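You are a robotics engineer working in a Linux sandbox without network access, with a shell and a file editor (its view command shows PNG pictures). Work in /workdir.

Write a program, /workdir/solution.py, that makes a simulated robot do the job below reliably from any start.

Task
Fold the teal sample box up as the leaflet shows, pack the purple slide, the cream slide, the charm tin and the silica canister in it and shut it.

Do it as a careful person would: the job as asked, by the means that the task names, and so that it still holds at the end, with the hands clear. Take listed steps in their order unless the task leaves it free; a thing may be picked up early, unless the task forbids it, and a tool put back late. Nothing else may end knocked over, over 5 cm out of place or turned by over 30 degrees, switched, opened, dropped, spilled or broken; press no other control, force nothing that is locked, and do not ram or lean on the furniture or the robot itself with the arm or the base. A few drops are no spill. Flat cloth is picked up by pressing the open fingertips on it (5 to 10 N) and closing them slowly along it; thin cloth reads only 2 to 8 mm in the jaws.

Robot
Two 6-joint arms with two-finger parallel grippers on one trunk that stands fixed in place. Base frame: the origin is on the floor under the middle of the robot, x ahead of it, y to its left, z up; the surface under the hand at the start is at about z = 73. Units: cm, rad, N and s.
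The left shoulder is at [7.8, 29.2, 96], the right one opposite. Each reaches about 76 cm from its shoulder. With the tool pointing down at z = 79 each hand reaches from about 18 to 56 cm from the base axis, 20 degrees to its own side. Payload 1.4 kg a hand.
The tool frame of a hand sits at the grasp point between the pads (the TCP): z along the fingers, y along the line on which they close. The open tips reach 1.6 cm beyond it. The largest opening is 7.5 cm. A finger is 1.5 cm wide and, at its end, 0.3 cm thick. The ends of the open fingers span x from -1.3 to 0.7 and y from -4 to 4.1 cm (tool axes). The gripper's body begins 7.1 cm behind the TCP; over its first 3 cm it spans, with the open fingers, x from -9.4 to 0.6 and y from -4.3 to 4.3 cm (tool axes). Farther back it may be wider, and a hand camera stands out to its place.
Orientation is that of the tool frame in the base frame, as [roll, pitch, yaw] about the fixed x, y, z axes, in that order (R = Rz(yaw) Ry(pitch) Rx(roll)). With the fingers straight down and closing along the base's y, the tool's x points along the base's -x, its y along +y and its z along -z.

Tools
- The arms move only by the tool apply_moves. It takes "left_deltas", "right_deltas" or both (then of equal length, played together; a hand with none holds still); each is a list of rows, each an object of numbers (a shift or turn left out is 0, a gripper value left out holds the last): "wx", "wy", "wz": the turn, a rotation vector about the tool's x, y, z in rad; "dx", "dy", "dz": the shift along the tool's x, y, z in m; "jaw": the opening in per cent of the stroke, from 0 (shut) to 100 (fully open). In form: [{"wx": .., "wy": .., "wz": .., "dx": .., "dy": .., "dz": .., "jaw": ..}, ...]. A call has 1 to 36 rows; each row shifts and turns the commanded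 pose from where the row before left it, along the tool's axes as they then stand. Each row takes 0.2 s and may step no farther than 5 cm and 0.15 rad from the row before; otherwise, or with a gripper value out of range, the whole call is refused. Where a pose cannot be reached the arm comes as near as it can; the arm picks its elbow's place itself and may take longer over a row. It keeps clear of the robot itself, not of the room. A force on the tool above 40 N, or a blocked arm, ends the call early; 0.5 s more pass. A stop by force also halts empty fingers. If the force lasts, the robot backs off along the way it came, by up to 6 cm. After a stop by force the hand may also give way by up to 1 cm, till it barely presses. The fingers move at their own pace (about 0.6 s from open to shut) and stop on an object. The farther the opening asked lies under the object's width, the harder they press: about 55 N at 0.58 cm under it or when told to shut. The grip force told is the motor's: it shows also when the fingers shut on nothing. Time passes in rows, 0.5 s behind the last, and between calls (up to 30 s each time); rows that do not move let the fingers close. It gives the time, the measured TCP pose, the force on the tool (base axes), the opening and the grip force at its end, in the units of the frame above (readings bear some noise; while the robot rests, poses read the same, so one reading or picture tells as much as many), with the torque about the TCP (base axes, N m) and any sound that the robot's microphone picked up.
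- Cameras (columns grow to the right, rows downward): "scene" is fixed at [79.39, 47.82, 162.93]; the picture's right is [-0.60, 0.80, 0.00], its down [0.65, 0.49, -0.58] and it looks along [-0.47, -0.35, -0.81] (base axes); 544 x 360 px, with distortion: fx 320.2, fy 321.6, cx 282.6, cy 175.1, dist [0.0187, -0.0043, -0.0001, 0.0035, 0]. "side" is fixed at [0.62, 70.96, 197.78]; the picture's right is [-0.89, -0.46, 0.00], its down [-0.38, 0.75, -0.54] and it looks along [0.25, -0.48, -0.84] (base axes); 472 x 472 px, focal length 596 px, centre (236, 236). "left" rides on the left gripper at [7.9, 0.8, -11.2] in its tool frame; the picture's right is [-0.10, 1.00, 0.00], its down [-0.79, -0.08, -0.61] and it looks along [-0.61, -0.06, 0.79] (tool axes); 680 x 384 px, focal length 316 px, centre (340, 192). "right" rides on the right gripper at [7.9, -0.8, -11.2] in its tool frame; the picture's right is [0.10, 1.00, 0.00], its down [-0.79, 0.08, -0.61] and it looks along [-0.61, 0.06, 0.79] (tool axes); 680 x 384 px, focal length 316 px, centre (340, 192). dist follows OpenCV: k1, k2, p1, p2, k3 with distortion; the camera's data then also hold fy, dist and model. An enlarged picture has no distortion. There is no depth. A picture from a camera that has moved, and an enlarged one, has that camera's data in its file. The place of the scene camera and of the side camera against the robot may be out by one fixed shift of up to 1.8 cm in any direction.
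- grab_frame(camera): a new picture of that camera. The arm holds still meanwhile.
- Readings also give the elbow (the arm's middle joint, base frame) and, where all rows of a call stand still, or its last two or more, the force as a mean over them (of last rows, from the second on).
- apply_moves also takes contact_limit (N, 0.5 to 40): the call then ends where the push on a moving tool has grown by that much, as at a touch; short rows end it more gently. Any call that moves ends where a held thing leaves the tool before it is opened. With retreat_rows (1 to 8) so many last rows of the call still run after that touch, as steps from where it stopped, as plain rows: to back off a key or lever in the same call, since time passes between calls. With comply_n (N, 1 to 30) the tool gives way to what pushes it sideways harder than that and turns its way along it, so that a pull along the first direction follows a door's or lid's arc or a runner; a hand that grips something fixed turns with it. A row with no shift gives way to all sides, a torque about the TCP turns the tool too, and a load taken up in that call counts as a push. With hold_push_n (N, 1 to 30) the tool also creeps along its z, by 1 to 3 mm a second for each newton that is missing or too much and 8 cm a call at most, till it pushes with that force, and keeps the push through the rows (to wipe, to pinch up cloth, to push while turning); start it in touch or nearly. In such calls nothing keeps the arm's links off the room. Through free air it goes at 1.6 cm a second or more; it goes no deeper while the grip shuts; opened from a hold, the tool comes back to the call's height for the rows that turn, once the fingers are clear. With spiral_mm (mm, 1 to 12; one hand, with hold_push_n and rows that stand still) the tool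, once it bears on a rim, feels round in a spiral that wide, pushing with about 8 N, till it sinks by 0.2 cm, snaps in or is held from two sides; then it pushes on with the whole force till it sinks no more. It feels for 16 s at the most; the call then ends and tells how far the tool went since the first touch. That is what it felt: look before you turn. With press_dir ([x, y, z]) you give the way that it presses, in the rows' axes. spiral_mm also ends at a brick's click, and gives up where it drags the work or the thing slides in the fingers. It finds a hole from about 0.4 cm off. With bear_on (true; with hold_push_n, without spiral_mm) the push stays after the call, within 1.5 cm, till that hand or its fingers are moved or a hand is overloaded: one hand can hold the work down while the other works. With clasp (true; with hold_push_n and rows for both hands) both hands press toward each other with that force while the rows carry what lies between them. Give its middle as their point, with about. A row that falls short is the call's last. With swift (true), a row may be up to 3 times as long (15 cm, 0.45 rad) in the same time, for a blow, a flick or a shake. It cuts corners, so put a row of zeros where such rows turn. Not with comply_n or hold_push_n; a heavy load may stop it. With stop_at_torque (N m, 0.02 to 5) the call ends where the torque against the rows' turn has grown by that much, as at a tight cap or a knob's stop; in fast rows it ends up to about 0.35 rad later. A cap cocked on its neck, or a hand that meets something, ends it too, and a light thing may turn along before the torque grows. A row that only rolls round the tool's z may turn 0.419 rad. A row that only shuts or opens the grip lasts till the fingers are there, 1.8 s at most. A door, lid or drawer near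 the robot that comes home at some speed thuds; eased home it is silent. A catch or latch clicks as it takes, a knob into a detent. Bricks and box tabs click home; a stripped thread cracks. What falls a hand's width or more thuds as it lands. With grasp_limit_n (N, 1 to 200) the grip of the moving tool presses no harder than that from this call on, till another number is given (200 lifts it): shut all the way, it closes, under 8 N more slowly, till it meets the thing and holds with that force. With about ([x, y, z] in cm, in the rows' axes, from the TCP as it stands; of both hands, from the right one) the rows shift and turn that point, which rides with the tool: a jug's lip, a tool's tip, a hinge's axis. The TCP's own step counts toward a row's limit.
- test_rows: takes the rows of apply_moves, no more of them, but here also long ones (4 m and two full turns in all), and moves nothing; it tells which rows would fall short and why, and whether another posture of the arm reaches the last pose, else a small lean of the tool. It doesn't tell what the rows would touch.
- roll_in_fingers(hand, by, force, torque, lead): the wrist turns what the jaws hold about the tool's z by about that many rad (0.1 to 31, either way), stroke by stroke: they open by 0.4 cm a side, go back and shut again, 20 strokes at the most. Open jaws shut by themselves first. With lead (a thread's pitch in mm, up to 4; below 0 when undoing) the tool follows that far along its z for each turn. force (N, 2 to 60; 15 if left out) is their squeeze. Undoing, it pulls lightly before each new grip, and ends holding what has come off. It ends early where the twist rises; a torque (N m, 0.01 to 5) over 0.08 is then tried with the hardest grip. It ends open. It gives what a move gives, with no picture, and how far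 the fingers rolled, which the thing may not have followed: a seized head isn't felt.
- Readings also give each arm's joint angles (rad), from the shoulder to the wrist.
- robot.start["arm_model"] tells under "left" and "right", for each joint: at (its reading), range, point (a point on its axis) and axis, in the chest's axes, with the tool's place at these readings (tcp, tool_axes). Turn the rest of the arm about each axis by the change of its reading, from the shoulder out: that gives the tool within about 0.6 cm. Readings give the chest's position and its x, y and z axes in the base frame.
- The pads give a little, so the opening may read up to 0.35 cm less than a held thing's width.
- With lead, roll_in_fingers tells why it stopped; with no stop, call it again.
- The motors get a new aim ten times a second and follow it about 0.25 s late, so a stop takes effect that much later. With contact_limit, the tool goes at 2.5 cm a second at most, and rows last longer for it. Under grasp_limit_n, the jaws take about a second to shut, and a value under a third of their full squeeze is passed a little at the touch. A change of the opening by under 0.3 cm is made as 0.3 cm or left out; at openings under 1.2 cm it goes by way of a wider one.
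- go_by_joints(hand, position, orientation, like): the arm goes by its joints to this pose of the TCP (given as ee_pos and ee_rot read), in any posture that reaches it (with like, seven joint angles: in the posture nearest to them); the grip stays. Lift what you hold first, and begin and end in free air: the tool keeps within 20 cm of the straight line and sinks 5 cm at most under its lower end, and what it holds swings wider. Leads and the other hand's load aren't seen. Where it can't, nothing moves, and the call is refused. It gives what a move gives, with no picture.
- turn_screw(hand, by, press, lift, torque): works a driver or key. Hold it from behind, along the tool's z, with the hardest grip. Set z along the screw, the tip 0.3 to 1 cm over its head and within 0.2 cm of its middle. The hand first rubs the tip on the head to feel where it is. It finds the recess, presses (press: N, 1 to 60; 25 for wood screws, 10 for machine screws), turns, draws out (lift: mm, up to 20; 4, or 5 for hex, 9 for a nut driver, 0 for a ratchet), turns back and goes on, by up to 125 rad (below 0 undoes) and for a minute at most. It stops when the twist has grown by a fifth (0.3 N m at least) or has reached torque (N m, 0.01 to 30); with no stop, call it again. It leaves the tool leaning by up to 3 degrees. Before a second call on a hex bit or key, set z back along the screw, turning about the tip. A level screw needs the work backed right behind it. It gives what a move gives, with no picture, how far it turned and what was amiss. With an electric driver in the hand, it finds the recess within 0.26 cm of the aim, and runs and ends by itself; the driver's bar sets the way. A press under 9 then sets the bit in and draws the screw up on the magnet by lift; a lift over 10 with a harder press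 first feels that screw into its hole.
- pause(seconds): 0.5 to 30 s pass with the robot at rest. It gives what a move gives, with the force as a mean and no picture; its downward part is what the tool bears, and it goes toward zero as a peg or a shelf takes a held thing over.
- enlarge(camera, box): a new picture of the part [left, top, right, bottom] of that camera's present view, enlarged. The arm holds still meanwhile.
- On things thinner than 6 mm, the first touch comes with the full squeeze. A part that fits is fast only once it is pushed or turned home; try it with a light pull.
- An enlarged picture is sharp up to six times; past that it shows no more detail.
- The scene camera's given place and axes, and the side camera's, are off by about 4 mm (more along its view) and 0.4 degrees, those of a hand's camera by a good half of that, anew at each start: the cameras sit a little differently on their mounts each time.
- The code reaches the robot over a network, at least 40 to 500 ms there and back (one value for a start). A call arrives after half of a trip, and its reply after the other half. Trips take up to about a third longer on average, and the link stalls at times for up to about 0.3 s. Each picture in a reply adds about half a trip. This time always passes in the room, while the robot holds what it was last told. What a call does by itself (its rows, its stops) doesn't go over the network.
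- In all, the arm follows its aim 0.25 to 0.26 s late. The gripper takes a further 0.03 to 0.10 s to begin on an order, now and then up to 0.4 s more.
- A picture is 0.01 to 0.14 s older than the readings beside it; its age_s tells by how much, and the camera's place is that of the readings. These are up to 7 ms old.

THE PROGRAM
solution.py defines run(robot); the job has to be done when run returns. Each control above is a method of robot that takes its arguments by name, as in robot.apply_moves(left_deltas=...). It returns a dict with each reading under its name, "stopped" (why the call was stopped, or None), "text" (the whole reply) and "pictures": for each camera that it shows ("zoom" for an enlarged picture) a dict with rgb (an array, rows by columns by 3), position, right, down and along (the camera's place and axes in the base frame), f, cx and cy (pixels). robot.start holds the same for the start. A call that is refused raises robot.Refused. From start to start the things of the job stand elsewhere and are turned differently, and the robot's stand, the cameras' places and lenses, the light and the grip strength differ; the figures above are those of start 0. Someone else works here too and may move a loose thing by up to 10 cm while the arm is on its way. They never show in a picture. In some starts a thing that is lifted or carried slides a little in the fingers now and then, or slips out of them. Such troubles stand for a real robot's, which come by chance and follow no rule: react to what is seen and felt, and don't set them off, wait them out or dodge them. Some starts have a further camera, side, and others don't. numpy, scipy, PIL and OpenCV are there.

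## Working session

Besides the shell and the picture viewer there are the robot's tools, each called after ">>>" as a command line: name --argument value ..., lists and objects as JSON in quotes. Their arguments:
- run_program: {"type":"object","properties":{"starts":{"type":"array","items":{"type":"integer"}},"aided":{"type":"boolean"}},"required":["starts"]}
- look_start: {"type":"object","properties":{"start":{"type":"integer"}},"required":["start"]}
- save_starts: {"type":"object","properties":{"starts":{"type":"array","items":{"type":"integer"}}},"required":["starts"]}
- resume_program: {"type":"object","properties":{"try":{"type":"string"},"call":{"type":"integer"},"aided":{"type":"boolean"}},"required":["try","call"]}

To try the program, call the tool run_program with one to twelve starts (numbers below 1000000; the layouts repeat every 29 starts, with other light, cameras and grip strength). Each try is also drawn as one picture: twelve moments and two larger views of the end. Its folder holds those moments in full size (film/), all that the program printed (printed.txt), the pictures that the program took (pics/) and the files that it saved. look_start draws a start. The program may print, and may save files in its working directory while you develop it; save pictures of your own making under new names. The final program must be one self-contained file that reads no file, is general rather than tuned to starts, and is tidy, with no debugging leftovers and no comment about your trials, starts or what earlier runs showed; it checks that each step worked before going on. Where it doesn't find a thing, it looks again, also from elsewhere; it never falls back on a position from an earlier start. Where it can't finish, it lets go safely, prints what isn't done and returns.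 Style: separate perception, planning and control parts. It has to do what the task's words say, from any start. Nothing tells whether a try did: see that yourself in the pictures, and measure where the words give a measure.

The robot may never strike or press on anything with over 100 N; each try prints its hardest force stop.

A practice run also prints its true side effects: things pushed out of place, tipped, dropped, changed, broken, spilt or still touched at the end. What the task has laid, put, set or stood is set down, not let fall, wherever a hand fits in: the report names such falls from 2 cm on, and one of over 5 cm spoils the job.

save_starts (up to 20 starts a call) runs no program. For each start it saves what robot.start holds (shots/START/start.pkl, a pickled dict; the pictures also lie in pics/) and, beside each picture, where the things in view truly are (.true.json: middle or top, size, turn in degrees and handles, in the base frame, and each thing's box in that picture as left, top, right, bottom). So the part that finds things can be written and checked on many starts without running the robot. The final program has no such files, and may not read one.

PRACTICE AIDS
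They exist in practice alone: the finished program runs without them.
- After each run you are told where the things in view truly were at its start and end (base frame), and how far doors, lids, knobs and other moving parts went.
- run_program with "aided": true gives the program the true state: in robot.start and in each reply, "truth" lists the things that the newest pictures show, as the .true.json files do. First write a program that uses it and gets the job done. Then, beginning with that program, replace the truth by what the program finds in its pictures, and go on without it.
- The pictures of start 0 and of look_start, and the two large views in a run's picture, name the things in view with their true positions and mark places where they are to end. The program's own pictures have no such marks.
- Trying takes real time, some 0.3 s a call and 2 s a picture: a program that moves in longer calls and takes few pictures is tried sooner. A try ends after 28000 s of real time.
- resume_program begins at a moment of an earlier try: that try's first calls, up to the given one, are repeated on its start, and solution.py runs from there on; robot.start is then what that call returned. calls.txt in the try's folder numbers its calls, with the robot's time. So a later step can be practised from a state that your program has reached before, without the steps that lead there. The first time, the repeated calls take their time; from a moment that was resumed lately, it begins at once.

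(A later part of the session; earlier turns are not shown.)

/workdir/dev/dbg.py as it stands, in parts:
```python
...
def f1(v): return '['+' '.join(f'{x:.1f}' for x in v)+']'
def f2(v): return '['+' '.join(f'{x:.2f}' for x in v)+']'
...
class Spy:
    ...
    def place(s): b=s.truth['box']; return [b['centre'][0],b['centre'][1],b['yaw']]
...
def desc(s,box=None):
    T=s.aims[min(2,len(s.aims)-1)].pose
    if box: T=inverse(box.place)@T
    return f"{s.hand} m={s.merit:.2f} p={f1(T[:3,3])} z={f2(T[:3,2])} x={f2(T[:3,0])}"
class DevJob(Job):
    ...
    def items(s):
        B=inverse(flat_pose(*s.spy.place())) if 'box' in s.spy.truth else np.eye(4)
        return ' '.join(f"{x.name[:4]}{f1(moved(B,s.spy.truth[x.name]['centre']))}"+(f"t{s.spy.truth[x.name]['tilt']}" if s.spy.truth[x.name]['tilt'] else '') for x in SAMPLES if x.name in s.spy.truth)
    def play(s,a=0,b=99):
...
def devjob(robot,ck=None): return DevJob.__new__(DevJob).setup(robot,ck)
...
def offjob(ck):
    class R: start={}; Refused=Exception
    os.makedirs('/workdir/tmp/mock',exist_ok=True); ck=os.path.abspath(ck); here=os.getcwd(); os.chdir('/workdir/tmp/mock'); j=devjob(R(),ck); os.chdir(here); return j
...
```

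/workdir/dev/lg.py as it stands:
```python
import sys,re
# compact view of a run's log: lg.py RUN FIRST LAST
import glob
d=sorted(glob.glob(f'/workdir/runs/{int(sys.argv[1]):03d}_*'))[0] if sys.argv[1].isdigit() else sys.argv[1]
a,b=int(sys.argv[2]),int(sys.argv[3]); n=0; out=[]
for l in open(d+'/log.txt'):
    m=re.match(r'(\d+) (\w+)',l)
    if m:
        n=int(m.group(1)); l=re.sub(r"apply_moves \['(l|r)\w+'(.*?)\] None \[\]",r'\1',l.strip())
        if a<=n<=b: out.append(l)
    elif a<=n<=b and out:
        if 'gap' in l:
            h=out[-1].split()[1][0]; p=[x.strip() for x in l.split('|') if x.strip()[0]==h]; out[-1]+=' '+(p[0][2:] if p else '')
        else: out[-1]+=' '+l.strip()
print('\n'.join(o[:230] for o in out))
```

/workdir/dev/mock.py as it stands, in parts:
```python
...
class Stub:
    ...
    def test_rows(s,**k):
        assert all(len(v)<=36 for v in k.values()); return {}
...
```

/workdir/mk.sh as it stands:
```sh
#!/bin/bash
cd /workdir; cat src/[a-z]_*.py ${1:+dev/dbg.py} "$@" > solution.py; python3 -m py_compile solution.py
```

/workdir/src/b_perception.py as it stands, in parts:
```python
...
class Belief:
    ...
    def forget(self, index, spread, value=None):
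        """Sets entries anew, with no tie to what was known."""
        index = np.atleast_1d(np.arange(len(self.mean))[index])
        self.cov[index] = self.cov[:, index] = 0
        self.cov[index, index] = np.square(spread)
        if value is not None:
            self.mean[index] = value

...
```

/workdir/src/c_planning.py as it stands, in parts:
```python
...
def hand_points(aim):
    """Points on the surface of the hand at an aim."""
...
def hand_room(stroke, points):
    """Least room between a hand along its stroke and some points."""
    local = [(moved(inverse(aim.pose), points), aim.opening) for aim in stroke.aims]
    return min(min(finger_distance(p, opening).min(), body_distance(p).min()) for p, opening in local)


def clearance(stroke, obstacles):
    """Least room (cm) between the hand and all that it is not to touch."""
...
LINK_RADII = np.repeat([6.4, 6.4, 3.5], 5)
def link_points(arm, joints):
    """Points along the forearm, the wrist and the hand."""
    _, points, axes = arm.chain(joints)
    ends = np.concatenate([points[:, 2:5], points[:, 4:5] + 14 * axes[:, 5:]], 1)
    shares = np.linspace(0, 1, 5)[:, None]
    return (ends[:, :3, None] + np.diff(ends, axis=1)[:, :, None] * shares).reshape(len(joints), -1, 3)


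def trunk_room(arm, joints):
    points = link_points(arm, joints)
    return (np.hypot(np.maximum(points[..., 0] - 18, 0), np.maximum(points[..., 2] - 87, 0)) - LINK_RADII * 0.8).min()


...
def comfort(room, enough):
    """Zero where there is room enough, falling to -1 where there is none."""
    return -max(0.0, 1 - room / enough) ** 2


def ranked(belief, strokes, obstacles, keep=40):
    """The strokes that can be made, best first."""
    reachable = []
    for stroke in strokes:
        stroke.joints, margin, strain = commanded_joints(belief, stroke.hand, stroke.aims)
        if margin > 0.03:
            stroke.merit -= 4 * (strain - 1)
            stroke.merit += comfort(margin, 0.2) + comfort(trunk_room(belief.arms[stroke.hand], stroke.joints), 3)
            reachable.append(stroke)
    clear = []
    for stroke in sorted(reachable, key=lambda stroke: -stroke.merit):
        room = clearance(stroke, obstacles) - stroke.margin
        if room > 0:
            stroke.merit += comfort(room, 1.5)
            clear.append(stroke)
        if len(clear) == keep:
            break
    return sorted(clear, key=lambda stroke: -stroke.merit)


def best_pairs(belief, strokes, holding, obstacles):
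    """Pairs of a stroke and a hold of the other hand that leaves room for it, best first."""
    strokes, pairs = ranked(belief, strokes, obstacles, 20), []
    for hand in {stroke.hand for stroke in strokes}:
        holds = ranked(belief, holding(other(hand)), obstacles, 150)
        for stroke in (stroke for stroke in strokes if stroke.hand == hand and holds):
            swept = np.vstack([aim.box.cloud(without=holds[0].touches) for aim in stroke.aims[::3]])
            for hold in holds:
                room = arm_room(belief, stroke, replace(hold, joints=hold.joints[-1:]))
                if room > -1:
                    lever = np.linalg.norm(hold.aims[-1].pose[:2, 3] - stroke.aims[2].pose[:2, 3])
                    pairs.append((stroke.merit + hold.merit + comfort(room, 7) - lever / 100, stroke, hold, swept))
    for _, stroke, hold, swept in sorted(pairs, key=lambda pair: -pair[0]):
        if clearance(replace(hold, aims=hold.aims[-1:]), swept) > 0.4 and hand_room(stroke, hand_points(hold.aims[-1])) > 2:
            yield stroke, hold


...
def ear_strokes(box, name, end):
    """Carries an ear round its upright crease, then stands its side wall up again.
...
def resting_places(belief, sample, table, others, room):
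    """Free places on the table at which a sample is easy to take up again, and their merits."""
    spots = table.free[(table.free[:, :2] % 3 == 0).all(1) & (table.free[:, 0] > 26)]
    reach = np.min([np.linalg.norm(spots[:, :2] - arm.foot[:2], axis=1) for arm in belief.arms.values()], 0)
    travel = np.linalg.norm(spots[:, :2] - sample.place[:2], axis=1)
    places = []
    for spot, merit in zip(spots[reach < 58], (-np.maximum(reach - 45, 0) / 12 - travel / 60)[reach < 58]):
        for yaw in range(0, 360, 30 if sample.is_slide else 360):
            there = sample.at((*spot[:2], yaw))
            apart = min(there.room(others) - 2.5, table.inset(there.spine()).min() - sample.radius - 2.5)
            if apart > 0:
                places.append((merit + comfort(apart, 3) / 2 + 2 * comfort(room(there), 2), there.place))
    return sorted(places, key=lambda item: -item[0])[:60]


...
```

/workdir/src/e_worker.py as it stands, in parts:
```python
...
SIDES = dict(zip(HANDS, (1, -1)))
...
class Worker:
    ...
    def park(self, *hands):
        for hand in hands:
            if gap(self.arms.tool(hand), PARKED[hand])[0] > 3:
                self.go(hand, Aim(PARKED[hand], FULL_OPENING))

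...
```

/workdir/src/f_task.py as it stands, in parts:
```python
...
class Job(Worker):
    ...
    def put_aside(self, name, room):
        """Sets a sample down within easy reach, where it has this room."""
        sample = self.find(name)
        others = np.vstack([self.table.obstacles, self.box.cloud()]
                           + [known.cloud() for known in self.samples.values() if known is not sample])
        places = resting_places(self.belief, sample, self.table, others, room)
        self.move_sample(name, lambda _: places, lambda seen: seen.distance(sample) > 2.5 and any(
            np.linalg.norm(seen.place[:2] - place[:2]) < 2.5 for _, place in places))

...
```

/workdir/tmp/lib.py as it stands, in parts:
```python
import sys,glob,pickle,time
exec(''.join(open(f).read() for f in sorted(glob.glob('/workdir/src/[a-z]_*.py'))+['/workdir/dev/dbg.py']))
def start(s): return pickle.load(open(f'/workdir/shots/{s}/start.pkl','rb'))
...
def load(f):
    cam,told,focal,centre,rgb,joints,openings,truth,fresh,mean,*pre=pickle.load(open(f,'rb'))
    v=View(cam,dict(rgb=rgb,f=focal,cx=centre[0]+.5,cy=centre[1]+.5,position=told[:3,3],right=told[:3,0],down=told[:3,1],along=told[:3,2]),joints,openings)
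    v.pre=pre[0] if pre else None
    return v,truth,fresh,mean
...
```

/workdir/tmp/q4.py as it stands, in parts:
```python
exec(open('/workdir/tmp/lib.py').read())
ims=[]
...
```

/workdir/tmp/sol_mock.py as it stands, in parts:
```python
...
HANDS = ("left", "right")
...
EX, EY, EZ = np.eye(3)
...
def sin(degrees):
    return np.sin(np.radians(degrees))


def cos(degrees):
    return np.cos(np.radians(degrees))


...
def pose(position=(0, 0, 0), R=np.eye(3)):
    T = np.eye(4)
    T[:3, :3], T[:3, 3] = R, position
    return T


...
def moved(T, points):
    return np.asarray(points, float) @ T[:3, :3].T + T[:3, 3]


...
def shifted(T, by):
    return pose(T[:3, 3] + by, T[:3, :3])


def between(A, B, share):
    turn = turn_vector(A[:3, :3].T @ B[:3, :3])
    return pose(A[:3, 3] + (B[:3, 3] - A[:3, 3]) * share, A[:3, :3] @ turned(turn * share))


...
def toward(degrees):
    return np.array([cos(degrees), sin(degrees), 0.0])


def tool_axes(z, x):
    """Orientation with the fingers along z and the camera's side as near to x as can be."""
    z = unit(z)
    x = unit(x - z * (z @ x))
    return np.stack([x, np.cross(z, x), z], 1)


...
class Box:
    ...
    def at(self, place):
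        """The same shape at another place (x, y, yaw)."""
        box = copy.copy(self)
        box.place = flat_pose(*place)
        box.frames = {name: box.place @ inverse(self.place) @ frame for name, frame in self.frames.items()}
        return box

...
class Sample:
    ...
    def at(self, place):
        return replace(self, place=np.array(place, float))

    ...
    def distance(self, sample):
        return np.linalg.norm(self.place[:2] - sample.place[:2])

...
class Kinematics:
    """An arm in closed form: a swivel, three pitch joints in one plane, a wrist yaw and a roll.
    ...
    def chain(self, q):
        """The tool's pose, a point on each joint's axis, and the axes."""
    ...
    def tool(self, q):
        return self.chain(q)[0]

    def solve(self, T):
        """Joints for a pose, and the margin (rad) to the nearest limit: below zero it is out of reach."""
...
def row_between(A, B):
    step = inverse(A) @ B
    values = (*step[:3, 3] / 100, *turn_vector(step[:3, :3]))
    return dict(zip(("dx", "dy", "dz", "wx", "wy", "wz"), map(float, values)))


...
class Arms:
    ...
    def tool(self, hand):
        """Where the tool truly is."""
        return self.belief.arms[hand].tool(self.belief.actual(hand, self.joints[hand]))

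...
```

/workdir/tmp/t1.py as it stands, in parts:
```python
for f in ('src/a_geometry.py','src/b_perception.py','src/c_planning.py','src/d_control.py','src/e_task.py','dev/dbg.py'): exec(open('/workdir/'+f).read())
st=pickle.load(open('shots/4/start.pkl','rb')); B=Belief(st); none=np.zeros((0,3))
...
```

```bash
cd /workdir && python3 - <<'E'
def sub(f,a,b,n=1):
    s=open(f).read(); assert s.count(a)>=1,(f,a); open(f,'w').write(s.replace(a,b) if n==0 else s.replace(a,b,n))
C='src/c_planning.py'
sub(C,'''    for spot, merit in zip(spots[reach < 58], (-np.maximum(reach - 45, 0) / 12 - travel / 60)[reach < 58]):
''','''    near = (reach < 58) & (travel > 3.5)
    for spot, merit in zip(spots[near], (-np.maximum(reach - 45, 0) / 12 - travel / 60)[near]):
''')
T='src/f_task.py'
sub(T,'''lambda seen: seen.distance(sample) > 2.5 and any(
            np.linalg.norm(seen.place[:2] - place[:2]) < 2.5 for _, place in places))''','''
                         lambda seen: any(seen.distance(seen.at(place)) < 2.2 for _, place in places))''')
sub(T,'lambda _: places, \n','lambda _: places,\n')
E
cat > dev/res.sh <<'E'
#!/bin/bash
# res.sh RUN STEP [END] [cheat]: build a resume from ck_STEP of RUN
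d=$(ls -d /workdir/runs/$(printf %03d $1)_*|head -1)
cat > /workdir/dev/r.py <<F
CHEAT=${4:-True}
def run(robot):
    devjob(robot,'$d/ck_$2.pkl').play($2+1,${3:-99})
F
/workdir/mk.sh dev/r.py; grep " CK $2\$" $d/log.txt; basename $d
E
chmod +x dev/res.sh; dev/res.sh 85 1
```

```text
87 CK 1
085_start4
```

>>> resume_program --try "085_start4" --call 87 --aided true

```text
start 4: the program ran to its end; ended at 462 s after 125 calls; force stops 0; side effects: none; picture: runs/086_start4/film.png
truly, at the start (base frame, cm): teal sample box middle [41.2, 5.8, 73.1], turned -179.0 degrees; purple slide middle [29.1, 44.7, 75.2], turned -108.0 degrees; teal sample box inside top [41.2, 5.6, 73.3], turned -179.0 degrees; cream slide middle [52.5, 45.4, 75.2], turned 34.0 degrees; charm tin middle [26.9, -25.5, 74.1], turned 13.0 degrees; silica canister middle [43.0, -36.8, 74.5], turned 57.0 degrees; teal sample box inner wall middle [41.0, 22.9, 73.1], turned to -0.0 degrees (shut 90.0, open 0.0); teal sample box right front ear middle [27.5, 15.8, 73.1], turned to -0.0 degrees (shut 90.0, open 0.0); teal sample box wall top middle [41.0, 19.7, 73.1], turned to -0.0 degrees (shut 90.0, open 0.0); teal sample box front wall middle [41.1, 16.4, 73.1], turned to -0.0 degrees (shut 90.0, open 0.0); teal sample box right side middle [27.6, 5.6, 73.1], turned to 0.0 degrees (shut 90.0, open 0.0); teal sample box right back ear middle [27.8, -4.7, 73.1], turned to 0.0 degrees (shut 90.0, open 0.0); teal sample box right lid wing middle [29.1, -15.5, 73.1], turned to 0.0 degrees (shut 90.0, open 0.0); teal sample box left front ear middle [54.7, 16.2, 73.1], turned to -0.0 degrees (shut 90.0, open 0.0); teal sample box back wall middle [41.4, -4.8, 73.1],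 turned to -0.0 degrees (shut 90.0, open 0.0); teal sample box lid middle [41.5, -14.9, 73.1], turned to -0.0 degrees (shut 90.0, open 0.0)
truly, at the end (base frame, cm): teal sample box middle [40.9, 5.8, 73.1], turned -178.0 degrees; purple slide middle [29.1, 44.7, 75.2], turned -108.0 degrees; teal sample box inside top [40.9, 5.6, 73.3], turned -178.0 degrees; cream slide middle [52.5, 45.4, 75.2], turned 34.0 degrees; charm tin middle [27.1, -33.0, 74.1], turned 13.0 degrees; silica canister middle [43.0, -36.8, 74.5], turned 57.0 degrees; teal sample box inner wall middle [40.3, 23.0, 73.2], turned to -0.0 degrees (shut 90.0, open 0.0); teal sample box lid flap middle [41.9, -24.5, 73.1], turned to -0.0 degrees (shut 90.0, open 0.0); teal sample box wall top middle [40.4, 19.7, 73.2], turned to 0.5 degrees (shut 90.0, open 0.0); teal sample box right front ear middle [32.7, 12.8, 76.3], turned to 92.0 degrees (shut 90.0, open 0.0); teal sample box right lid wing middle [29.2, -15.7, 73.2], turned to 0.0 degrees (shut 90.0, open 0.0); teal sample box front wall middle [40.5, 16.4, 73.1], turned to -0.0 degrees (shut 90.0, open 0.0); teal sample box lid middle [41.6, -14.9, 73.2], turned to -0.0 degrees (shut 90.0, open 0.0); teal sample box left front ear middle [52.1, 16.3, 76.1], turned to -16.0 degrees (shut 90.0, open 0.0); teal sample box right side middle [30.1, 5.5, 76.1], turned to 86.1 degrees (shut 90.0, open 0.0); teal sample box right back ear middle [30.0, -4.8, 76.1], turned to -8.7 degrees (shut 90.0, open 0.0)
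truly, parts that move: teal sample box inner wall turns from 90 (shut) to 0 (open) degrees: -0 at the start, -0 to -0 on the way, -0 at the end; teal sample box right front ear turns from 90 (shut) to 0 (open) degrees: -0 at the start, -12.4 to 169.6 on the way, 92 at the end; teal sample box wall top turns from 90 (shut) to 0 (open) degrees: -0 at the start, -0 to 0.6 on the way, 0.5 at the end; teal sample box front wall turns from 90 (shut) to 0 (open) degrees: -0 at the start, -0.1 to 0.9 on the way, -0 at the end; teal sample box right side turns from 90 (shut) to 0 (open) degrees: 0 at the start, 0 to 136 on the way, 86.1 at the end; teal sample box right back ear turns from 90 (shut) to 0 (open) degrees: 0 at the start, -12.5 to 0.1 on the way, -8.7 at the end; teal sample box right lid wing turns from 90 (shut) to 0 (open) degrees: 0 at the start, 0 to 0 on the way, 0 at the end; teal sample box left front ear turns from 90 (shut) to 0 (open) degrees: -0 at the start, -34.8 to 0.9 on the way, -16 at the end
2 c160 s+=17 s+=86 s-=16 s-=89
FAIL the ears 208 the two hands cannot get there together fe+=94 be+=-12 [40.9 5.8 -178.0] s+=86 s-=88? fe+=92 fe-=-16 be+=-9 be-=-16?
```

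```bash
cd /workdir && python3 dev/lg.py 86 87 240 | grep -E "LOOK|##|test \[\(" | sed -E 's/^[0-9]+ [lr] \[.* w[0-9.]+ //' | cut -c1-210 | tail -60
```

```text
88 test [] 88 ## BEGIN right m=-0.00 p=[13.5 6.2 1.7] z=[-0.03 -0.00 -1.00] x=[-0.00 1.00 -0.00]
90 LOOK right 0.85 n57 err[-1.0 0.0 1.0]
99 LOOK left 0.95 n232 err[-1.2 0.2 1.1] 99 ## TRY the side+ wall does not stand ('side+',) 1
101 test [] 101 ## BEGIN left m=-0.00 p=[0.3 -11.5 1.8] z=[-0.23 0.44 -0.87] x=[0.40 -0.77 -0.50]
103 LOOK left 0.96 n189 err[-1.3 0.0 1.0]
104 ## BEGIN right m=-0.22 p=[12.5 4.1 2.9] z=[-0.17 -0.26 -0.95] x=[-0.04 0.97 -0.25]
106 LOOK right 0.95 n107 err[-1.1 0.2 1.2]
121 LOOK right 0.85 n280 err[-1.0 0.3 1.2]
125 LOOK left 0.98 n188 err[-1.1 0.1 1.4] 125 ## TRY the side- cannot be raised ('side-',) 1
126 test [] 126 ## BEGIN left m=-0.07 p=[-13.5 -5.1 1.7] z=[0.03 0.26 -0.97] x=[0.01 -0.97 -0.26]
129 LOOK left 0.94 n108 err[-1.0 0.0 1.4]
137 LOOK left 0.98 n128 err[-0.6 0.1 1.4] 137 ## TRY the side- wall does not stand ('side-',) 1
139 test [] 139 ## BEGIN right m=0.00 p=[0.0 11.5 1.8] z=[-0.03 -0.50 -0.87] x=[0.05 0.86 -0.50]
141 LOOK right 1.00 n127 err[-0.9 0.0 1.2]
142 ## BEGIN left m=-1.13 p=[-12.4 -4.1 2.1] z=[0.00 0.26 -0.97] x=[-0.00 -0.97 -0.26]
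144 LOOK left 0.98 n131 err[-0.9 0.0 1.2]
160 LOOK left 0.97 n169 err[-0.9 -0.0 1.2]
160 CK 2 160 ## STEP the ears 160 ## TRY the front ear+ does not stay in ('front ear+', 'side+') 1
162 test [] 162 ## BEGIN right m=0.00 p=[4.5 5.2 1.8] z=[-0.45 -0.23 -0.87] x=[0.77 0.39 -0.50]
164 LOOK right 0.88 n147 err[-1.1 0.0 1.1]
165 ## BEGIN left m=-0.88 p=[15.1 -11.8 2.6] z=[0.21 0.57 -0.79] x=[0.05 0.80 0.60]
167 LOOK left 0.66 n57 err[-1.1 0.0 1.1]
182 LOOK left 0.94 n246 err[-1.2 -0.0 0.9] be+-12/-9 182 ## TRY the back ear+ does not stay in ('back ear+', 'side+') 1
184 test [('right hand would fall short', "row 16 (row 16: the arm would meet the robot's body; short by 3.7 cm and 0.0 rad; another posture of the arm reaches the last pose)")]
185 test [('right hand would fall short', "row 16 (row 16: the arm would meet the robot's body; short by 3.7 cm and 0.0 rad; another posture of the arm reaches the last pose)")]
186 test [('right hand would fall short', "row 16 (row 16: the arm would meet the robot's body; short by 3.9 cm and 0.0 rad; another posture of the arm reaches the last pose)")]
187 test [('right hand would fall short', "row 16 (row 16: the arm would meet the robot's body; short by 3.7 cm and 0.0 rad; another posture of the arm reaches the last pose)")]
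188 test [('right hand would fall short', "row 16 (row 16: the arm would meet the robot's body; short by 3.7 cm and 0.0 rad; another posture of the arm reaches the last pose)")]
189 test [('right hand would fall short', "row 16 (row 16: the arm would meet the robot's body; short by 4.1 cm and 0.0 rad; another posture of the arm reaches the last pose)")]
190 test [('right hand would fall short', "row 16 (row 16: the arm would meet the robot's body; short by 3.9 cm and 0.0 rad; another posture of the arm reaches the last pose)")]
191 test [('right hand would fall short', "row 16 (row 16: the arm would meet the robot's body; short by 4.0 cm and 0.0 rad; another posture of the arm reaches the last pose)")]
192 test [('right hand would fall short', "row 16 (row 16: the arm would meet the robot's body; short by 4.0 cm and 0.0 rad; another posture of the arm reaches the last pose)")]
193 test [('right hand would fall short', "row 16 (row 16: the arm would meet the robot's body; short by 3.9 cm and 0.0 rad; another posture of the arm reaches the last pose)")]
194 test [('right hand would fall short', "row 16 (row 16: the arm would meet the robot's body; short by 3.7 cm and 0.0 rad; another posture of the arm reaches the last pose)")]
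195 test [('right hand would fall short', "row 16 (row 16: the arm would meet the robot's body; short by 4.1 cm and 0.0 rad; another posture of the arm reaches the last pose)")]
196 test [('right hand would fall short', "row 16 (row 16: the arm would meet the robot's body; short by 3.9 cm and 0.0 rad; another posture of the arm reaches the last pose)")]
197 test [('right hand would fall short', "row 16 (row 16: the arm would meet the robot's body; short by 4.1 cm and 0.0 rad; another posture of the arm reaches the last pose)")]
198 test [('right hand would fall short', "row 16 (row 16: the arm would meet the robot's body; short by 4.1 cm and 0.0 rad; another posture of the arm reaches the last pose)")]
199 test [('right hand would fall short', "row 16 (row 16: the arm would meet the robot's body; short by 4.0 cm and 0.0 rad; another posture of the arm reaches the last pose)")]
200 test [('right hand would fall short', "row 16 (row 16: the arm would meet the robot's body; short by 3.7 cm and 0.0 rad; another posture of the arm reaches the last pose)")]
201 test [('right hand would fall short', "row 16 (row 16: the arm would meet the robot's body; short by 4.0 cm and 0.0 rad; another posture of the arm reaches the last pose)")]
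202 test [('right hand would fall short', "row 16 (row 16: the arm would meet the robot's body; short by 3.7 cm and 0.0 rad; another posture of the arm reaches the last pose)")]
203 test [('right hand would fall short', "row 16 (row 16: the arm would meet the robot's body; short by 4.0 cm and 0.0 rad; another posture of the arm reaches the last pose)")]
204 test [('right hand would fall short', "row 16 (row 16: the arm would meet the robot's body; short by 3.7 cm and 0.0 rad; another posture of the arm reaches the last pose)")]
205 test [('right hand would fall short', "row 16 (row 16: the arm would meet the robot's body; short by 3.9 cm and 0.0 rad; another posture of the arm reaches the last pose)")]
206 test [('right hand would fall short', "row 16 (row 16: the arm would meet the robot's body; short by 3.9 cm and 0.0 rad; another posture of the arm reaches the last pose)")]
207 test [('right hand would fall short', "row 16 (row 16: the arm would meet the robot's body; short by 4.0 cm and 0.0 rad; another posture of the arm reaches the last pose)")]
208 test [('right hand would fall short', "row 16 (row 16: the arm would meet the robot's body; short by 3.7 cm and 0.0 rad; another posture of the arm reaches the last pose)")]
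```

```bash
cd /workdir && cat > dev/g1.py <<'E'
def run(robot):
    j=devjob(robot); j.belief.forget(j.belief.slots['place'],(.1,.1,.1),j.spy.place()); j.park(*HANDS)
    rng=np.random.default_rng(1); out=[]
    while len(out)<500:
        h=HANDS[len(out)%2]; arm=j.belief.arms[h]
        z=toward(rng.uniform(0,360))*sin(t:=rng.uniform(0,50))-EZ*cos(t); R=tool_axes(z,toward(rng.uniform(0,360)))
        y,zz=SIDES[h]*rng.uniform(-12,32),rng.choice([rng.uniform(74,84),rng.uniform(74,100)])
        A,B=pose((40,y,zz),R),pose((5,y,zz),R)
        q,m=arm.solve(np.array([between(A,B,s) for s in np.linspace(0,.6,8)]))
        if m.min()<0.05: continue
        mids=arm.tool(np.linspace(arm.solve(j.arms.commands[h])[0],q[0],8))
        P=[*mids,B]; r=robot.test_rows(**{h+'_deltas':[row_between(a,b) for a,b in zip(P,P[1:])]})
        out.append((h,A,B,' '.join(str(v) for k,v in r.items() if 'short' in k)))
    pickle.dump((out,{k:v for k,v in robot.start.items() if k!='pictures'}),open('guard.pkl','wb'))
E
./mk.sh dev/g1.py
```

```text
(no output)
```

>>> run_program --starts '[4]' --aided true

```text
start 4: the program ran to its end; ended at 38 s after 502 calls; force stops 0; side effects: none; picture: runs/087_start4/film.png
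truly, at the start (base frame, cm): teal sample box middle [41.2, 5.8, 73.1], turned -179.0 degrees; purple slide middle [29.1, 44.7, 75.2], turned -108.0 degrees; teal sample box inside top [41.2, 5.6, 73.3], turned -179.0 degrees; cream slide middle [52.5, 45.4, 75.2], turned 34.0 degrees; charm tin middle [26.9, -25.5, 74.1], turned 13.0 degrees; silica canister middle [43.0, -36.8, 74.5], turned 57.0 degrees; teal sample box inner wall middle [41.0, 22.9, 73.1], turned to -0.0 degrees (shut 90.0, open 0.0); teal sample box right front ear middle [27.5, 15.8, 73.1], turned to -0.0 degrees (shut 90.0, open 0.0); teal sample box wall top middle [41.0, 19.7, 73.1], turned to -0.0 degrees (shut 90.0, open 0.0); teal sample box front wall middle [41.1, 16.4, 73.1], turned to -0.0 degrees (shut 90.0, open 0.0); teal sample box right side middle [27.6, 5.6, 73.1], turned to 0.0 degrees (shut 90.0, open 0.0); teal sample box right back ear middle [27.8, -4.7, 73.1], turned to 0.0 degrees (shut 90.0, open 0.0); teal sample box right lid wing middle [29.1, -15.5, 73.1], turned to 0.0 degrees (shut 90.0, open 0.0); teal sample box left front ear middle [54.7, 16.2, 73.1], turned to -0.0 degrees (shut 90.0, open 0.0); teal sample box back wall middle [41.4, -4.8, 73.1], turned to -0.0 degrees (shut 90.0, open 0.0); teal sample box lid middle [41.5, -14.9, 73.1], turned to -0.0 degrees (shut 90.0, open 0.0)
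truly, at the end (base frame, cm): teal sample box middle [41.2, 5.8, 73.1], turned -179.0 degrees; purple slide middle [29.1, 44.7, 75.2], turned -108.0 degrees; teal sample box inside top [41.2, 5.6, 73.3], turned -179.0 degrees; cream slide middle [52.5, 45.4, 75.2], turned 34.0 degrees; charm tin middle [26.9, -25.5, 74.1], turned 13.0 degrees; silica canister middle [43.0, -36.8, 74.5], turned 57.0 degrees; teal sample box inner wall middle [41.0, 22.9, 73.1], turned to -0.0 degrees (shut 90.0, open 0.0); teal sample box lid flap middle [41.7, -24.6, 73.1], turned to -0.0 degrees (shut 90.0, open 0.0); teal sample box wall top middle [41.0, 19.7, 73.1], turned to -0.0 degrees (shut 90.0, open 0.0); teal sample box right front ear middle [27.5, 15.8, 73.1], turned to -0.0 degrees (shut 90.0, open 0.0); teal sample box right lid wing middle [29.1, -15.5, 73.1], turned to 0.0 degrees (shut 90.0, open 0.0); teal sample box front wall middle [41.1, 16.4, 73.1], turned to -0.0 degrees (shut 90.0, open 0.0); teal sample box lid middle [41.5, -14.9, 73.1], turned to -0.0 degrees (shut 90.0, open 0.0); teal sample box right side middle [27.6, 5.6, 73.1], turned to 0.0 degrees (shut 90.0, open 0.0); teal sample box left front ear middle [54.7, 16.2, 73.1], turned to -0.0 degrees (shut 90.0, open 0.0); teal sample box right back ear middle [27.8, -4.7, 73.1], turned to 0.0 degrees (shut 90.0, open 0.0)
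truly, parts that move: teal sample box inner wall turns from 90 (shut) to 0 (open) degrees: -0 at the start, -0 to -0 on the way, -0 at the end; teal sample box right front ear turns from 90 (shut) to 0 (open) degrees: -0 at the start, -0 to -0 on the way, -0 at the end; teal sample box wall top turns from 90 (shut) to 0 (open) degrees: -0 at the start, -0 to -0 on the way, -0 at the end; teal sample box front wall turns from 90 (shut) to 0 (open) degrees: -0 at the start, -0 to -0 on the way, -0 at the end; teal sample box right side turns from 90 (shut) to 0 (open) degrees: 0 at the start, 0 to 0 on the way, 0 at the end; teal sample box right back ear turns from 90 (shut) to 0 (open) degrees: 0 at the start, 0 to 0 on the way, 0 at the end; teal sample box right lid wing turns from 90 (shut) to 0 (open) degrees: 0 at the start, 0 to 0 on the way, 0 at the end; teal sample box left front ear turns from 90 (shut) to 0 (open) degrees: -0 at the start, -0 to -0 on the way, -0 at the end
```

```bash
cd /workdir && cat > tmp/g2.py <<'E'
exec(open('/workdir/tmp/lib.py').read())
from collections import Counter
out,st=pickle.load(open('runs/087_start4/guard.pkl','rb'))
arms={h:Kinematics(st,h) for h in HANDS}
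print(Counter(re.sub(r'[\d.]+','#',t)[:70] for *_,t in out).most_common(8))
D=[]
for h,A,B,t in out:
    m=re.match(r"row 8 \(row 8: the arm would meet the robot's body; short by ([\d.]+) cm and 0.0",t)
    if m:
        T=shifted(B,float(m.group(1))*EX); D.append((h,T))
print(len(D))
pickle.dump(D,open('tmp/guardD.pkl','wb'))
for h,T in sorted(D,key=lambda d:d[1][2,3])[::8]:
    q,m=arms[h].solve(T); _,P,_=arms[h].chain(q)
    print(h[0],f1(T[:3,3]),'z',f2(T[:3,2]),'x',f2(T[:3,0]),'wr',f1(P[3]),f1(P[4]),f'{m:.2f}')
E
python3 tmp/g2.py
```

```text
[("row # (row #: the arm would meet the robot's body; short by # cm and #", 475), ('', 15), ('row # (row #: joint # at its end (# is at the shoulder); short by # cm', 9), ('row # (row #: joint #, # at its end (# is at the shoulder); short by #', 1)]
475
r [18.5 -13.4 74.0] z [-0.43 0.16 -0.89] x [-0.68 0.59 0.43] wr [30.8 -17.5 93.9] [28.6 -18.6 86.9] 0.72
l [20.9 0.3 74.2] z [-0.29 -0.14 -0.95] x [-0.10 0.99 -0.12] wr [26.3 -1.9 97.9] [26.1 -1.7 90.5] 0.94
l [24.5 30.5 74.4] z [0.11 0.61 -0.79] x [-0.50 -0.65 -0.57] wr [25.8 23.0 97.3] [24.9 23.3 90.0] 0.43
l [22.6 30.4 74.5] z [-0.21 0.21 -0.96] x [0.14 -0.96 -0.24] wr [26.8 31.2 98.7] [25.4 31.1 91.5] 0.36
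r [21.6 0.7 74.9] z [-0.18 0.25 -0.95] x [-0.18 -0.96 -0.21] wr [24.9 0.1 99.0] [25.4 0.8 91.7] 1.09
l [19.1 26.2 75.0] z [-0.40 -0.00 -0.92] x [-0.65 -0.71 0.28] wr [31.5 29.3 95.8] [28.6 29.4 89.0] 0.62
l [26.9 10.2 75.3] z [0.31 0.02 -0.95] x [0.31 0.94 0.12] wr [19.8 6.7 97.9] [20.3 5.7 90.6] 0.69
r [22.4 -32.0 75.5] z [-0.21 0.43 -0.88] x [-0.84 -0.54 -0.07] wr [31.9 -37.5 97.4] [29.5 -36.8 90.4] 0.68
r [22.3 -14.7 75.7] z [-0.07 -0.12 -0.99] x [-0.28 -0.95 0.14] wr [25.4 -7.8 98.9] [24.7 -8.5 91.6] 0.80
l [28.3 -2.1 75.9] z [0.49 0.24 -0.84] x [0.42 0.78 0.47] wr [18.5 -10.2 95.2] [18.3 -9.5 87.8] 0.83
l [26.8 3.7 76.1] z [-0.12 0.06 -0.99] x [0.79 0.60 -0.06] wr [25.7 -0.6 100.2] [25.3 0.1 92.9] 0.56
l [23.3 30.0 76.4] z [-0.05 0.04 -1.00] x [0.10 -0.99 -0.04] wr [24.0 33.8 100.6] [23.7 33.8 93.2] 0.34
r [27.1 -19.6 76.6] z [0.26 0.04 -0.97] x [0.33 -0.94 0.05] wr [20.2 -17.2 99.7] [21.4 -16.1 92.4] 0.36
r [28.3 5.9 76.7] z [0.44 -0.02 -0.90] x [0.66 -0.67 0.34] wr [17.7 8.2 97.5] [18.0 9.1 90.1] 0.90
l [17.4 -4.0 77.0] z [-0.13 -0.50 -0.86] x [-0.98 -0.09 0.20] wr [22.4 6.8 97.3] [23.9 4.7 90.3] 0.75
r [28.4 -16.6 77.3] z [0.16 -0.69 -0.71] x [0.82 -0.31 0.49] wr [24.4 -0.1 93.0] [22.2 -3.8 86.9] 0.58
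r [23.6 -29.6 77.4] z [-0.15 -0.03 -0.99] x [0.19 0.98 -0.06] wr [26.2 -33.5 101.4] [25.2 -33.4 94.1] 0.44
l [21.4 5.7 77.6] z [-0.45 -0.26 -0.86] x [0.31 0.85 -0.42] wr [28.1 5.6 101.0] [27.5 6.3 93.7] 0.86
l [22.1 31.3 77.8] z [-0.46 -0.05 -0.89] x [0.45 -0.87 -0.19] wr [31.0 36.7 99.9] [27.8 35.9 93.4] 0.21
l [27.6 -6.2 77.9] z [0.59 -0.14 -0.79] x [-0.30 0.88 -0.38] wr [18.1 -5.0 99.5] [19.0 -7.7 92.7] 0.99
r [26.5 -20.3 78.1] z [-0.16 -0.42 -0.89] x [0.80 -0.59 0.14] wr [27.8 -8.4 99.0] [25.6 -10.6 92.3] 0.41
r [21.3 -11.9 78.3] z [-0.08 -0.16 -0.98] x [-0.61 0.79 -0.08] wr [26.2 -11.9 102.3] [25.3 -12.7 95.0] 0.41
l [16.9 16.9 78.7] z [-0.30 -0.48 -0.82] x [-0.94 0.01 0.34] wr [27.5 24.5 98.1] [26.1 24.9 90.8] 0.48
r [19.1 -4.6 78.8] z [0.23 0.27 -0.94] x [-0.97 -0.06 -0.25] wr [18.2 -10.9 102.5] [19.5 -8.7 95.5] 0.54
r [26.6 5.6 79.1] z [-0.05 -0.03 -1.00] x [0.58 -0.81 -0.01] wr [25.1 10.0 103.1] [25.0 9.7 95.7] 0.59
l [20.8 0.1 79.2] z [0.02 -0.15 -0.99] x [-0.81 0.58 -0.11] wr [23.4 0.9 103.4] [24.0 -0.0 96.1] 1.03
r [24.1 -30.5 79.4] z [0.43 0.40 -0.81] x [-0.62 0.78 0.06] wr [19.0 -40.1 100.0] [19.7 -40.6 92.6] 0.26
l [27.3 -1.8 79.6] z [0.02 0.02 -1.00] x [0.96 0.29 0.03] wr [22.8 -3.5 103.5] [22.7 -3.4 96.1] 0.32
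r [17.4 -3.3 79.8] z [-0.04 0.13 -0.99] x [-1.00 -0.05 0.03] wr [22.0 -5.9 103.5] [22.4 -5.3 96.1] 0.82
r [25.3 -13.4 80.0] z [0.04 -0.67 -0.74] x [-0.96 0.17 -0.21] wr [31.6 0.2 99.3] [28.9 -2.9 93.1] 0.30
l [24.8 0.6 80.1] z [0.01 -0.14 -0.99] x [0.32 0.94 -0.13] wr [22.8 -0.5 104.5] [23.3 -1.3 97.1] 0.96
l [21.2 26.6 80.3] z [0.15 -0.05 -0.99] x [-0.83 -0.56 -0.10] wr [21.2 29.9 104.4] [22.3 29.9 97.1] 0.29
l [19.6 29.7 80.5] z [-0.16 -0.15 -0.98] x [-0.80 0.60 0.04] wr [26.9 29.5 103.9] [25.8 29.5 96.6] 0.49
r [25.8 -16.8 80.7] z [0.15 0.45 -0.88] x [0.42 -0.84 -0.35] wr [19.1 -22.0 103.8] [21.5 -20.5 96.9] 0.28
l [21.4 26.8 81.0] z [-0.20 -0.02 -0.98] x [0.09 1.00 -0.03] wr [25.5 22.2 104.7] [24.3 22.7 97.4] 0.51
r [20.5 -23.4 81.2] z [0.02 0.09 -1.00] x [-0.81 -0.58 -0.07] wr [23.3 -22.6 105.4] [23.7 -22.4 98.1] 0.44
l [23.7 3.1 81.4] z [0.50 0.34 -0.80] x [-0.64 0.77 -0.07] wr [18.7 -7.3 102.3] [18.2 -5.9 95.1] 0.61
r [19.1 -16.3 81.7] z [-0.12 -0.21 -0.97] x [-0.89 -0.41 0.20] wr [26.3 -9.7 104.1] [25.1 -10.9 96.9] 0.71
r [24.0 -8.1 81.8] z [0.01 0.40 -0.91] x [0.54 -0.78 -0.33] wr [19.9 -13.2 105.5] [21.4 -11.4 98.5] 0.55
l [21.8 11.1 82.0] z [-0.28 -0.15 -0.95] x [0.69 0.66 -0.31] wr [23.8 10.3 106.5] [23.4 10.7 99.1] 0.49
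r [20.3 -6.7 82.2] z [-0.11 0.57 -0.81] x [-0.77 0.46 0.43] wr [24.1 -19.1 101.0] [25.6 -18.2 93.8] 0.46
l [24.0 -8.0 82.3] z [0.06 0.03 -1.00] x [0.91 0.42 0.06] wr [19.1 -10.4 106.1] [19.0 -10.4 98.7] 0.60
r [21.8 -27.9 82.7] z [-0.07 -0.74 -0.67] x [-0.48 -0.56 0.67] wr [28.5 -10.0 96.6] [25.0 -13.1 90.9] 0.53
r [25.0 -26.9 83.0] z [0.32 -0.14 -0.94] x [0.24 0.97 -0.07] wr [16.4 -29.0 105.9] [18.6 -28.8 98.9] 0.18
l [19.3 -6.9 83.3] z [0.04 -0.04 -1.00] x [-0.89 -0.45 -0.01] wr [22.5 -3.9 107.4] [22.6 -4.3 100.0] 0.47
l [20.3 14.9 83.6] z [0.38 0.35 -0.86] x [-0.91 0.31 -0.28] wr [18.5 6.8 106.4] [18.0 7.7 99.0] 0.73
r [20.1 -31.8 83.7] z [-0.08 -0.30 -0.95] x [-0.75 -0.61 0.26] wr [25.9 -23.7 105.7] [24.7 -24.1 98.4] 0.52
l [22.6 30.2 84.2] z [0.10 -0.18 -0.98] x [-0.99 0.10 -0.12] wr [24.6 32.8 108.3] [25.2 32.9 101.0] 0.50
r [21.1 -14.5 85.0] z [0.06 0.15 -0.99] x [-0.27 0.95 0.13] wr [20.4 -21.8 108.2] [21.2 -21.3 100.9] 0.23
l [20.9 20.8 85.7] z [-0.22 -0.17 -0.96] x [-0.08 0.99 -0.15] wr [25.6 18.8 109.7] [24.9 19.3 102.4] 0.62
l [20.3 1.0 86.5] z [0.62 -0.45 -0.65] x [-0.35 0.58 -0.73] wr [10.4 10.7 106.0] [11.5 5.9 100.5] 0.49
r [20.3 -1.0 87.7] z [0.29 0.32 -0.90] x [0.30 -0.93 -0.23] wr [13.4 -5.0 110.5] [14.2 -2.2 103.7] 0.83
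l [7.5 5.3 88.5] z [0.12 -0.13 -0.99] x [0.79 0.61 0.02] wr [2.2 5.5 112.1] [2.1 4.7 104.8] 0.73
l [10.0 15.7 89.6] z [-0.01 0.05 -1.00] x [-0.72 -0.69 -0.03] wr [13.5 17.7 113.8] [13.3 18.0 106.4] 0.27
l [19.4 31.8 90.2] z [0.27 0.23 -0.94] x [-0.55 0.83 0.05] wr [16.4 24.8 112.9] [17.4 24.3 105.5] 0.44
l [7.7 17.0 91.0] z [-0.10 -0.11 -0.99] x [-0.95 0.31 0.06] wr [13.4 17.8 114.5] [13.5 17.5 107.2] 0.44
l [10.9 -9.6 93.3] z [0.67 -0.30 -0.67] x [-0.73 -0.17 -0.66] wr [3.1 -1.5 114.4] [2.9 -3.9 107.4] 0.48
r [17.2 -26.7 94.8] z [-0.03 0.04 -1.00] x [0.39 -0.92 -0.05] wr [16.1 -23.4 119.1] [16.1 -23.4 111.7] 0.15
l [11.7 17.8 96.9] z [0.35 -0.27 -0.90] x [-0.77 -0.63 -0.10] wr [7.6 27.7 119.0] [9.3 25.1 112.3] 0.26
l [10.1 -1.4 98.9] z [0.59 -0.36 -0.73] x [-0.77 0.03 -0.64] wr [4.0 7.2 120.6] [3.7 4.3 113.8] 0.66
```

```bash
cd /workdir && cat > tmp/g3.py <<'E'
exec(open('/workdir/tmp/lib.py').read())
from scipy.optimize import least_squares
D=[d for d in pickle.load(open('tmp/guardD.pkl','rb')) if d[1][2,3]<88]
T=np.array([d[1] for d in D]); print(len(T))
def room(p,K):
    S=p[2:].reshape(K,3); C=np.c_[S[:,0],0*S[:,0],S[:,1]]
    P=np.einsum('nij,kj->nki',T[:,:3,:3],C)+T[:,None,:3,3]
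    return np.hypot(np.maximum(P[...,0]-p[0],0),np.maximum(P[...,2]-p[1],0))-S[:,2]
rng=np.random.default_rng(0)
for K in (2,3,4):
    best=None
    for i in range(25):
        p=np.r_[15,82,np.c_[rng.uniform(-6,8,K),rng.uniform(-16,0,K),rng.uniform(4,8,K)].ravel()]
        r=least_squares(lambda p:room(p,K).min(1),p,loss='soft_l1',f_scale=.3)
        if best is None or r.cost<best.cost: best=r
    e=room(best.x,K).min(1); print(K,best.x[:2],best.x[2:].reshape(K,3).round(1).tolist(),np.percentile(e,[1,10,50,90,99]).round(1),np.bincount(room(best.x,K).argmin(1)))
E
python3 tmp/g3.py
```

```text
413
2 [29.35 92.21] [[-0.2, -4.9, -0.0], [-11.2, -3.1, -0.0]] [0. 0. 0. 0. 0.] [131 282]
3 [27.79 94.48] [[-1.2, -4.3, -2.3], [-13.1, -15.0, -0.0], [3.4, -5.3, 0.0]] [-0. -0. -0.  0.  0.] [  0  47 366]
4 [25.41 90.16] [[-6.3, -6.0, -0.0], [7.4, -10.0, 0.0], [1.4, -0.4, 0.0], [4.5, -4.3, 0.0]] [-0. -0. -0.  0.  0.] [ 66  14 301  32]
```

```bash
cd /workdir && cat > tmp/g3.py <<'E'
exec(open('/workdir/tmp/lib.py').read())
from scipy.optimize import least_squares
D=[d for d in pickle.load(open('tmp/guardD.pkl','rb')) if d[1][2,3]<88]
T=np.array([d[1] for d in D]); print(len(T))
def room(p,K):
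    S=p[2:].reshape(K,3); C=np.c_[S[:,0],0*S[:,0],S[:,1]]
    P=np.einsum('nij,kj->nki',T[:,:3,:3],C)+T[:,None,:3,3]
    dx,dz=P[...,0]-p[0],P[...,2]-p[1]
    return np.hypot(np.maximum(dx,0),np.maximum(dz,0))+np.minimum(np.maximum(dx,dz),0)-S[:,2]
rng=np.random.default_rng(0)
for K in (2,3,4,5):
    best=None
    for i in range(25):
        p=np.r_[15,86,np.c_[rng.uniform(-6,8,K),rng.uniform(-16,0,K),rng.uniform(1,8,K)].ravel()]
        r=least_squares(lambda p:room(p,K).min(1),p,loss='soft_l1',f_scale=.3)
        if best is None or r.cost<best.cost: best=r
    e=room(best.x,K).min(1); print(K,best.x[:2],best.x[2:].reshape(K,3).round(1).tolist(),np.percentile(e,[1,10,50,90,99]).round(1),np.bincount(room(best.x,K).argmin(1)))
E
python3 tmp/g3.py
```

```text
413
2 [14.19 84.7 ] [[-4.0, -5.7, 9.5], [9.2, -12.3, 3.4]] [-2.4 -1.3  0.   0.8  2.7] [345  68]
3 [14.64 84.45] [[-2.4, -2.2, 7.1], [-4.1, -6.3, 9.1], [9.1, -12.0, 3.1]] [-2.4 -1.3  0.   0.8  2.7] [ 89 259  65]
4 [14.68 84.48] [[-4.9, -18.3, 5.1], [9.1, -12.0, 3.1], [-2.5, -2.3, 7.2], [-4.1, -6.2, 9.0]] [-2.4 -1.3  0.   0.8  2.7] [  3  65  87 258]
5 [14.65 84.45] [[-2.4, -2.2, 7.1], [-4.1, -6.2, 9.0], [-4.6, -17.9, 5.2], [-3.4, -6.5, 2.9], [9.1, -12.0, 3.1]] [-2.4 -1.3  0.   0.8  2.7] [ 87 257   3   0  66]
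```

```bash
cd /workdir && cat > tmp/g3.py <<'E'
exec(open('/workdir/tmp/lib.py').read())
from scipy.optimize import least_squares
D=[d for d in pickle.load(open('tmp/guardD.pkl','rb')) if d[1][2,3]<86]
T=np.array([d[1] for d in D]); print(len(T))
def room(p,K):
    S=p[2:].reshape(K,4); C=np.vstack([S[:,:3],S[:,:3]*(1,-1,1)])
    P=np.einsum('nij,kj->nki',T[:,:3,:3],C)+T[:,None,:3,3]
    dx,dz=P[...,0]-p[0],P[...,2]-p[1]
    return np.hypot(np.maximum(dx,0),np.maximum(dz,0))+np.minimum(np.maximum(dx,dz),0)-np.tile(S[:,3],2)
rng=np.random.default_rng(0)
for K in (3,4,5):
    best=None
    for i in range(14):
        p=np.r_[15,86,np.c_[rng.uniform(-6,8,K),rng.uniform(0,5,K),rng.uniform(-16,0,K),rng.uniform(1,5,K)].ravel()]
        r=least_squares(lambda p:room(p,K).min(1),p,loss='soft_l1',f_scale=.3,max_nfev=80)
        if best is None or r.cost<best.cost: best=r
    e=room(best.x,K).min(1); print(K,best.x[:2],best.x[2:].reshape(K,4).round(1).tolist(),np.percentile(e,[1,10,50,90,99]).round(1),np.bincount(room(best.x,K).argmin(1)%K))
y=T[:,1,3]
for a in range(-32,32,8): print(a,np.median(e[(y>a)&(y<a+8)]).round(1),end='; ')
E
python3 tmp/g3.py
```

```text
394
3 [14.19 85.61] [[9.8, -0.8, -12.7, 2.4], [-1.6, 3.5, -4.9, 5.5], [-8.7, 5.8, -6.6, 2.9]] [-1.4 -0.6 -0.   0.6  3.8] [ 69 220 105]
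4 [14.33 85.42] [[9.5, 0.6, -12.5, 2.6], [-1.3, 3.1, -2.2, 4.7], [-0.0, 5.6, -5.7, 3.0], [-8.5, 5.6, -6.5, 3.1]] [-1.4 -0.4 -0.   0.5  4.1] [ 71  96 120 107]
5 [14.52 85.44] [[-0.1, 5.5, -5.9, 3.0], [-6.8, 0.2, -11.5, 4.2], [-8.4, 5.5, -6.4, 3.0], [-1.3, 3.2, -2.4, 4.5], [9.7, -0.6, -12.5, 2.3]] [-1.4 -0.4 -0.   0.5  4.1] [118   3 104 102  67]
-32 0.0; -24 -0.0; -16 -0.0; -8 0.0; 0 -0.0; 8 -0.0; 16 -0.1; 24 -0.0; 
```

```bash
cd /workdir && cat > tmp/ed.py <<'E'
def sub(f,a,b,n=1):
    s=open(f).read(); assert s.count(a)>=1,(f,a); open(f,'w').write(s.replace(a,b) if n==0 else s.replace(a,b,n))
G,P,C,K,W,T=('/workdir/src/'+x+'.py' for x in('a_geometry','b_perception','c_planning','d_control','e_worker','f_task')); D='/workdir/dev/dbg.py'
E
python3 - <<'E'
exec(open('/workdir/tmp/ed.py').read())
sub(C,'''def trunk_room(arm, joints):
    points = link_points(arm, joints)
    return (np.hypot(np.maximum(points[..., 0] - 18, 0), np.maximum(points[..., 2] - 87, 0)) - LINK_RADII * 0.8).min()
''','''GUARD_BALLS = np.array([(9.5, 0, -12.5, 2.6), *((x, side * y, z, radius) for side in (1, -1) for x, y, z, radius in (
    (-1.3, 3.1, -2.2, 4.7), (0, 5.6, -5.7, 3), (-8.5, 5.6, -6.5, 3.1)))])


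def trunk_room(arm, joints):
    """Least room between an arm and the robot's platform, as the robot's own guard reckons it."""
    def distance(points):
        return np.hypot(np.maximum(points[..., 0] - 14.3, 0), np.maximum(points[..., 2] - 85.4, 0))

    balls = np.array([moved(T, GUARD_BALLS[:, :3]) for T in arm.tool(joints)])
    return min((distance(balls) - GUARD_BALLS[:, 3]).min(), (distance(link_points(arm, joints)) - 0.75 * LINK_RADII).min())
''')
sub(C,'''        if margin > 0.03:
            stroke.merit -= 4 * (strain - 1)
            stroke.merit += comfort(margin, 0.2) + comfort(trunk_room(belief.arms[stroke.hand], stroke.joints), 3)
''','''        if margin > 0.03 and (room := trunk_room(belief.arms[stroke.hand], stroke.joints)) > 0:
            stroke.merit += comfort(margin, 0.2) + comfort(room, 2.5) - 4 * (strain - 1)
''')
sub(C,'''    for _, stroke, hold, swept in sorted(pairs, key=lambda pair: -pair[0]):
        if clearance(replace(hold, aims=hold.aims[-1:]), swept) > 0.4 and hand_room(stroke, hand_points(hold.aims[-1])) > 2:
            yield stroke, hold
''','''    offered = []
    for _, stroke, hold, swept in sorted(pairs, key=lambda pair: -pair[0]):
        if (offered.count(id(stroke)) < 3 and clearance(replace(hold, aims=hold.aims[-1:]), swept) > 0.4
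                and hand_room(stroke, hand_points(hold.aims[-1])) > 2):
            offered.append(id(stroke))
            yield stroke, hold
''')
E
cat > tmp/q5.py <<'E'
exec(open('/workdir/tmp/lib.py').read())
print({round(true_things(i)['teal sample box']['centre'][2],1) for i in range(29)} if 'teal sample box' in true_things(0) else list(true_things(0)))
j=offjob('runs/086_start4/ck_2.pkl')
for x in (39.9,41,42):
  j.belief.mean[0]=x
  for ear in ('front ear+','back ear+','front ear-','back ear-'):
    r=ranked(j.belief,ear_strokes(j.box,ear,174),j.obstacles,20); print(x,ear,len(r),desc(r[0],j.box) if r else '')
E
python3 tmp/q5.py
```

```text
{73.1}
39.9 front ear+ 4 left m=-1.56 p=[15.1 -11.8 2.6] z=[0.21 0.57 -0.79] x=[0.05 0.80 0.60]
39.9 back ear+ 1 right m=-1.30 p=[14.3 12.2 2.8] z=[-0.21 -0.57 -0.79] x=[0.71 -0.64 0.28]
39.9 front ear- 20 left m=-0.58 p=[-16.1 -11.1 2.6] z=[-0.23 0.44 -0.87] x=[0.36 0.87 0.35]
39.9 back ear- 9 right m=-0.52 p=[-14.9 11.7 2.6] z=[-0.21 -0.57 -0.79] x=[0.41 -0.79 0.46]
41 front ear+ 16 left m=-0.83 p=[13.4 -12.4 2.8] z=[-0.21 0.57 -0.79] x=[0.34 0.80 0.49]
41 back ear+ 7 right m=-0.64 p=[14.4 12.1 2.7] z=[-0.07 -0.59 -0.81] x=[0.69 -0.61 0.38]
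41 front ear- 20 left m=-0.65 p=[-16.1 -11.1 2.6] z=[-0.23 0.44 -0.87] x=[0.36 0.87 0.35]
41 back ear- 7 right m=-0.79 p=[-16.8 10.6 2.5] z=[-0.40 -0.28 -0.87] x=[0.60 -0.80 -0.02]
42 front ear+ 19 left m=-0.33 p=[13.4 -12.4 2.8] z=[-0.21 0.57 -0.79] x=[0.34 0.80 0.49]
42 back ear+ 9 right m=-0.30 p=[14.4 12.1 2.7] z=[-0.07 -0.59 -0.81] x=[0.69 -0.61 0.38]
42 front ear- 15 left m=-0.79 p=[-16.9 -10.5 2.5] z=[-0.40 0.28 -0.87] x=[0.60 0.80 -0.02]
42 back ear- 6 right m=-0.92 p=[-15.5 11.4 2.5] z=[-0.35 -0.55 -0.76] x=[0.45 -0.81 0.38]
```

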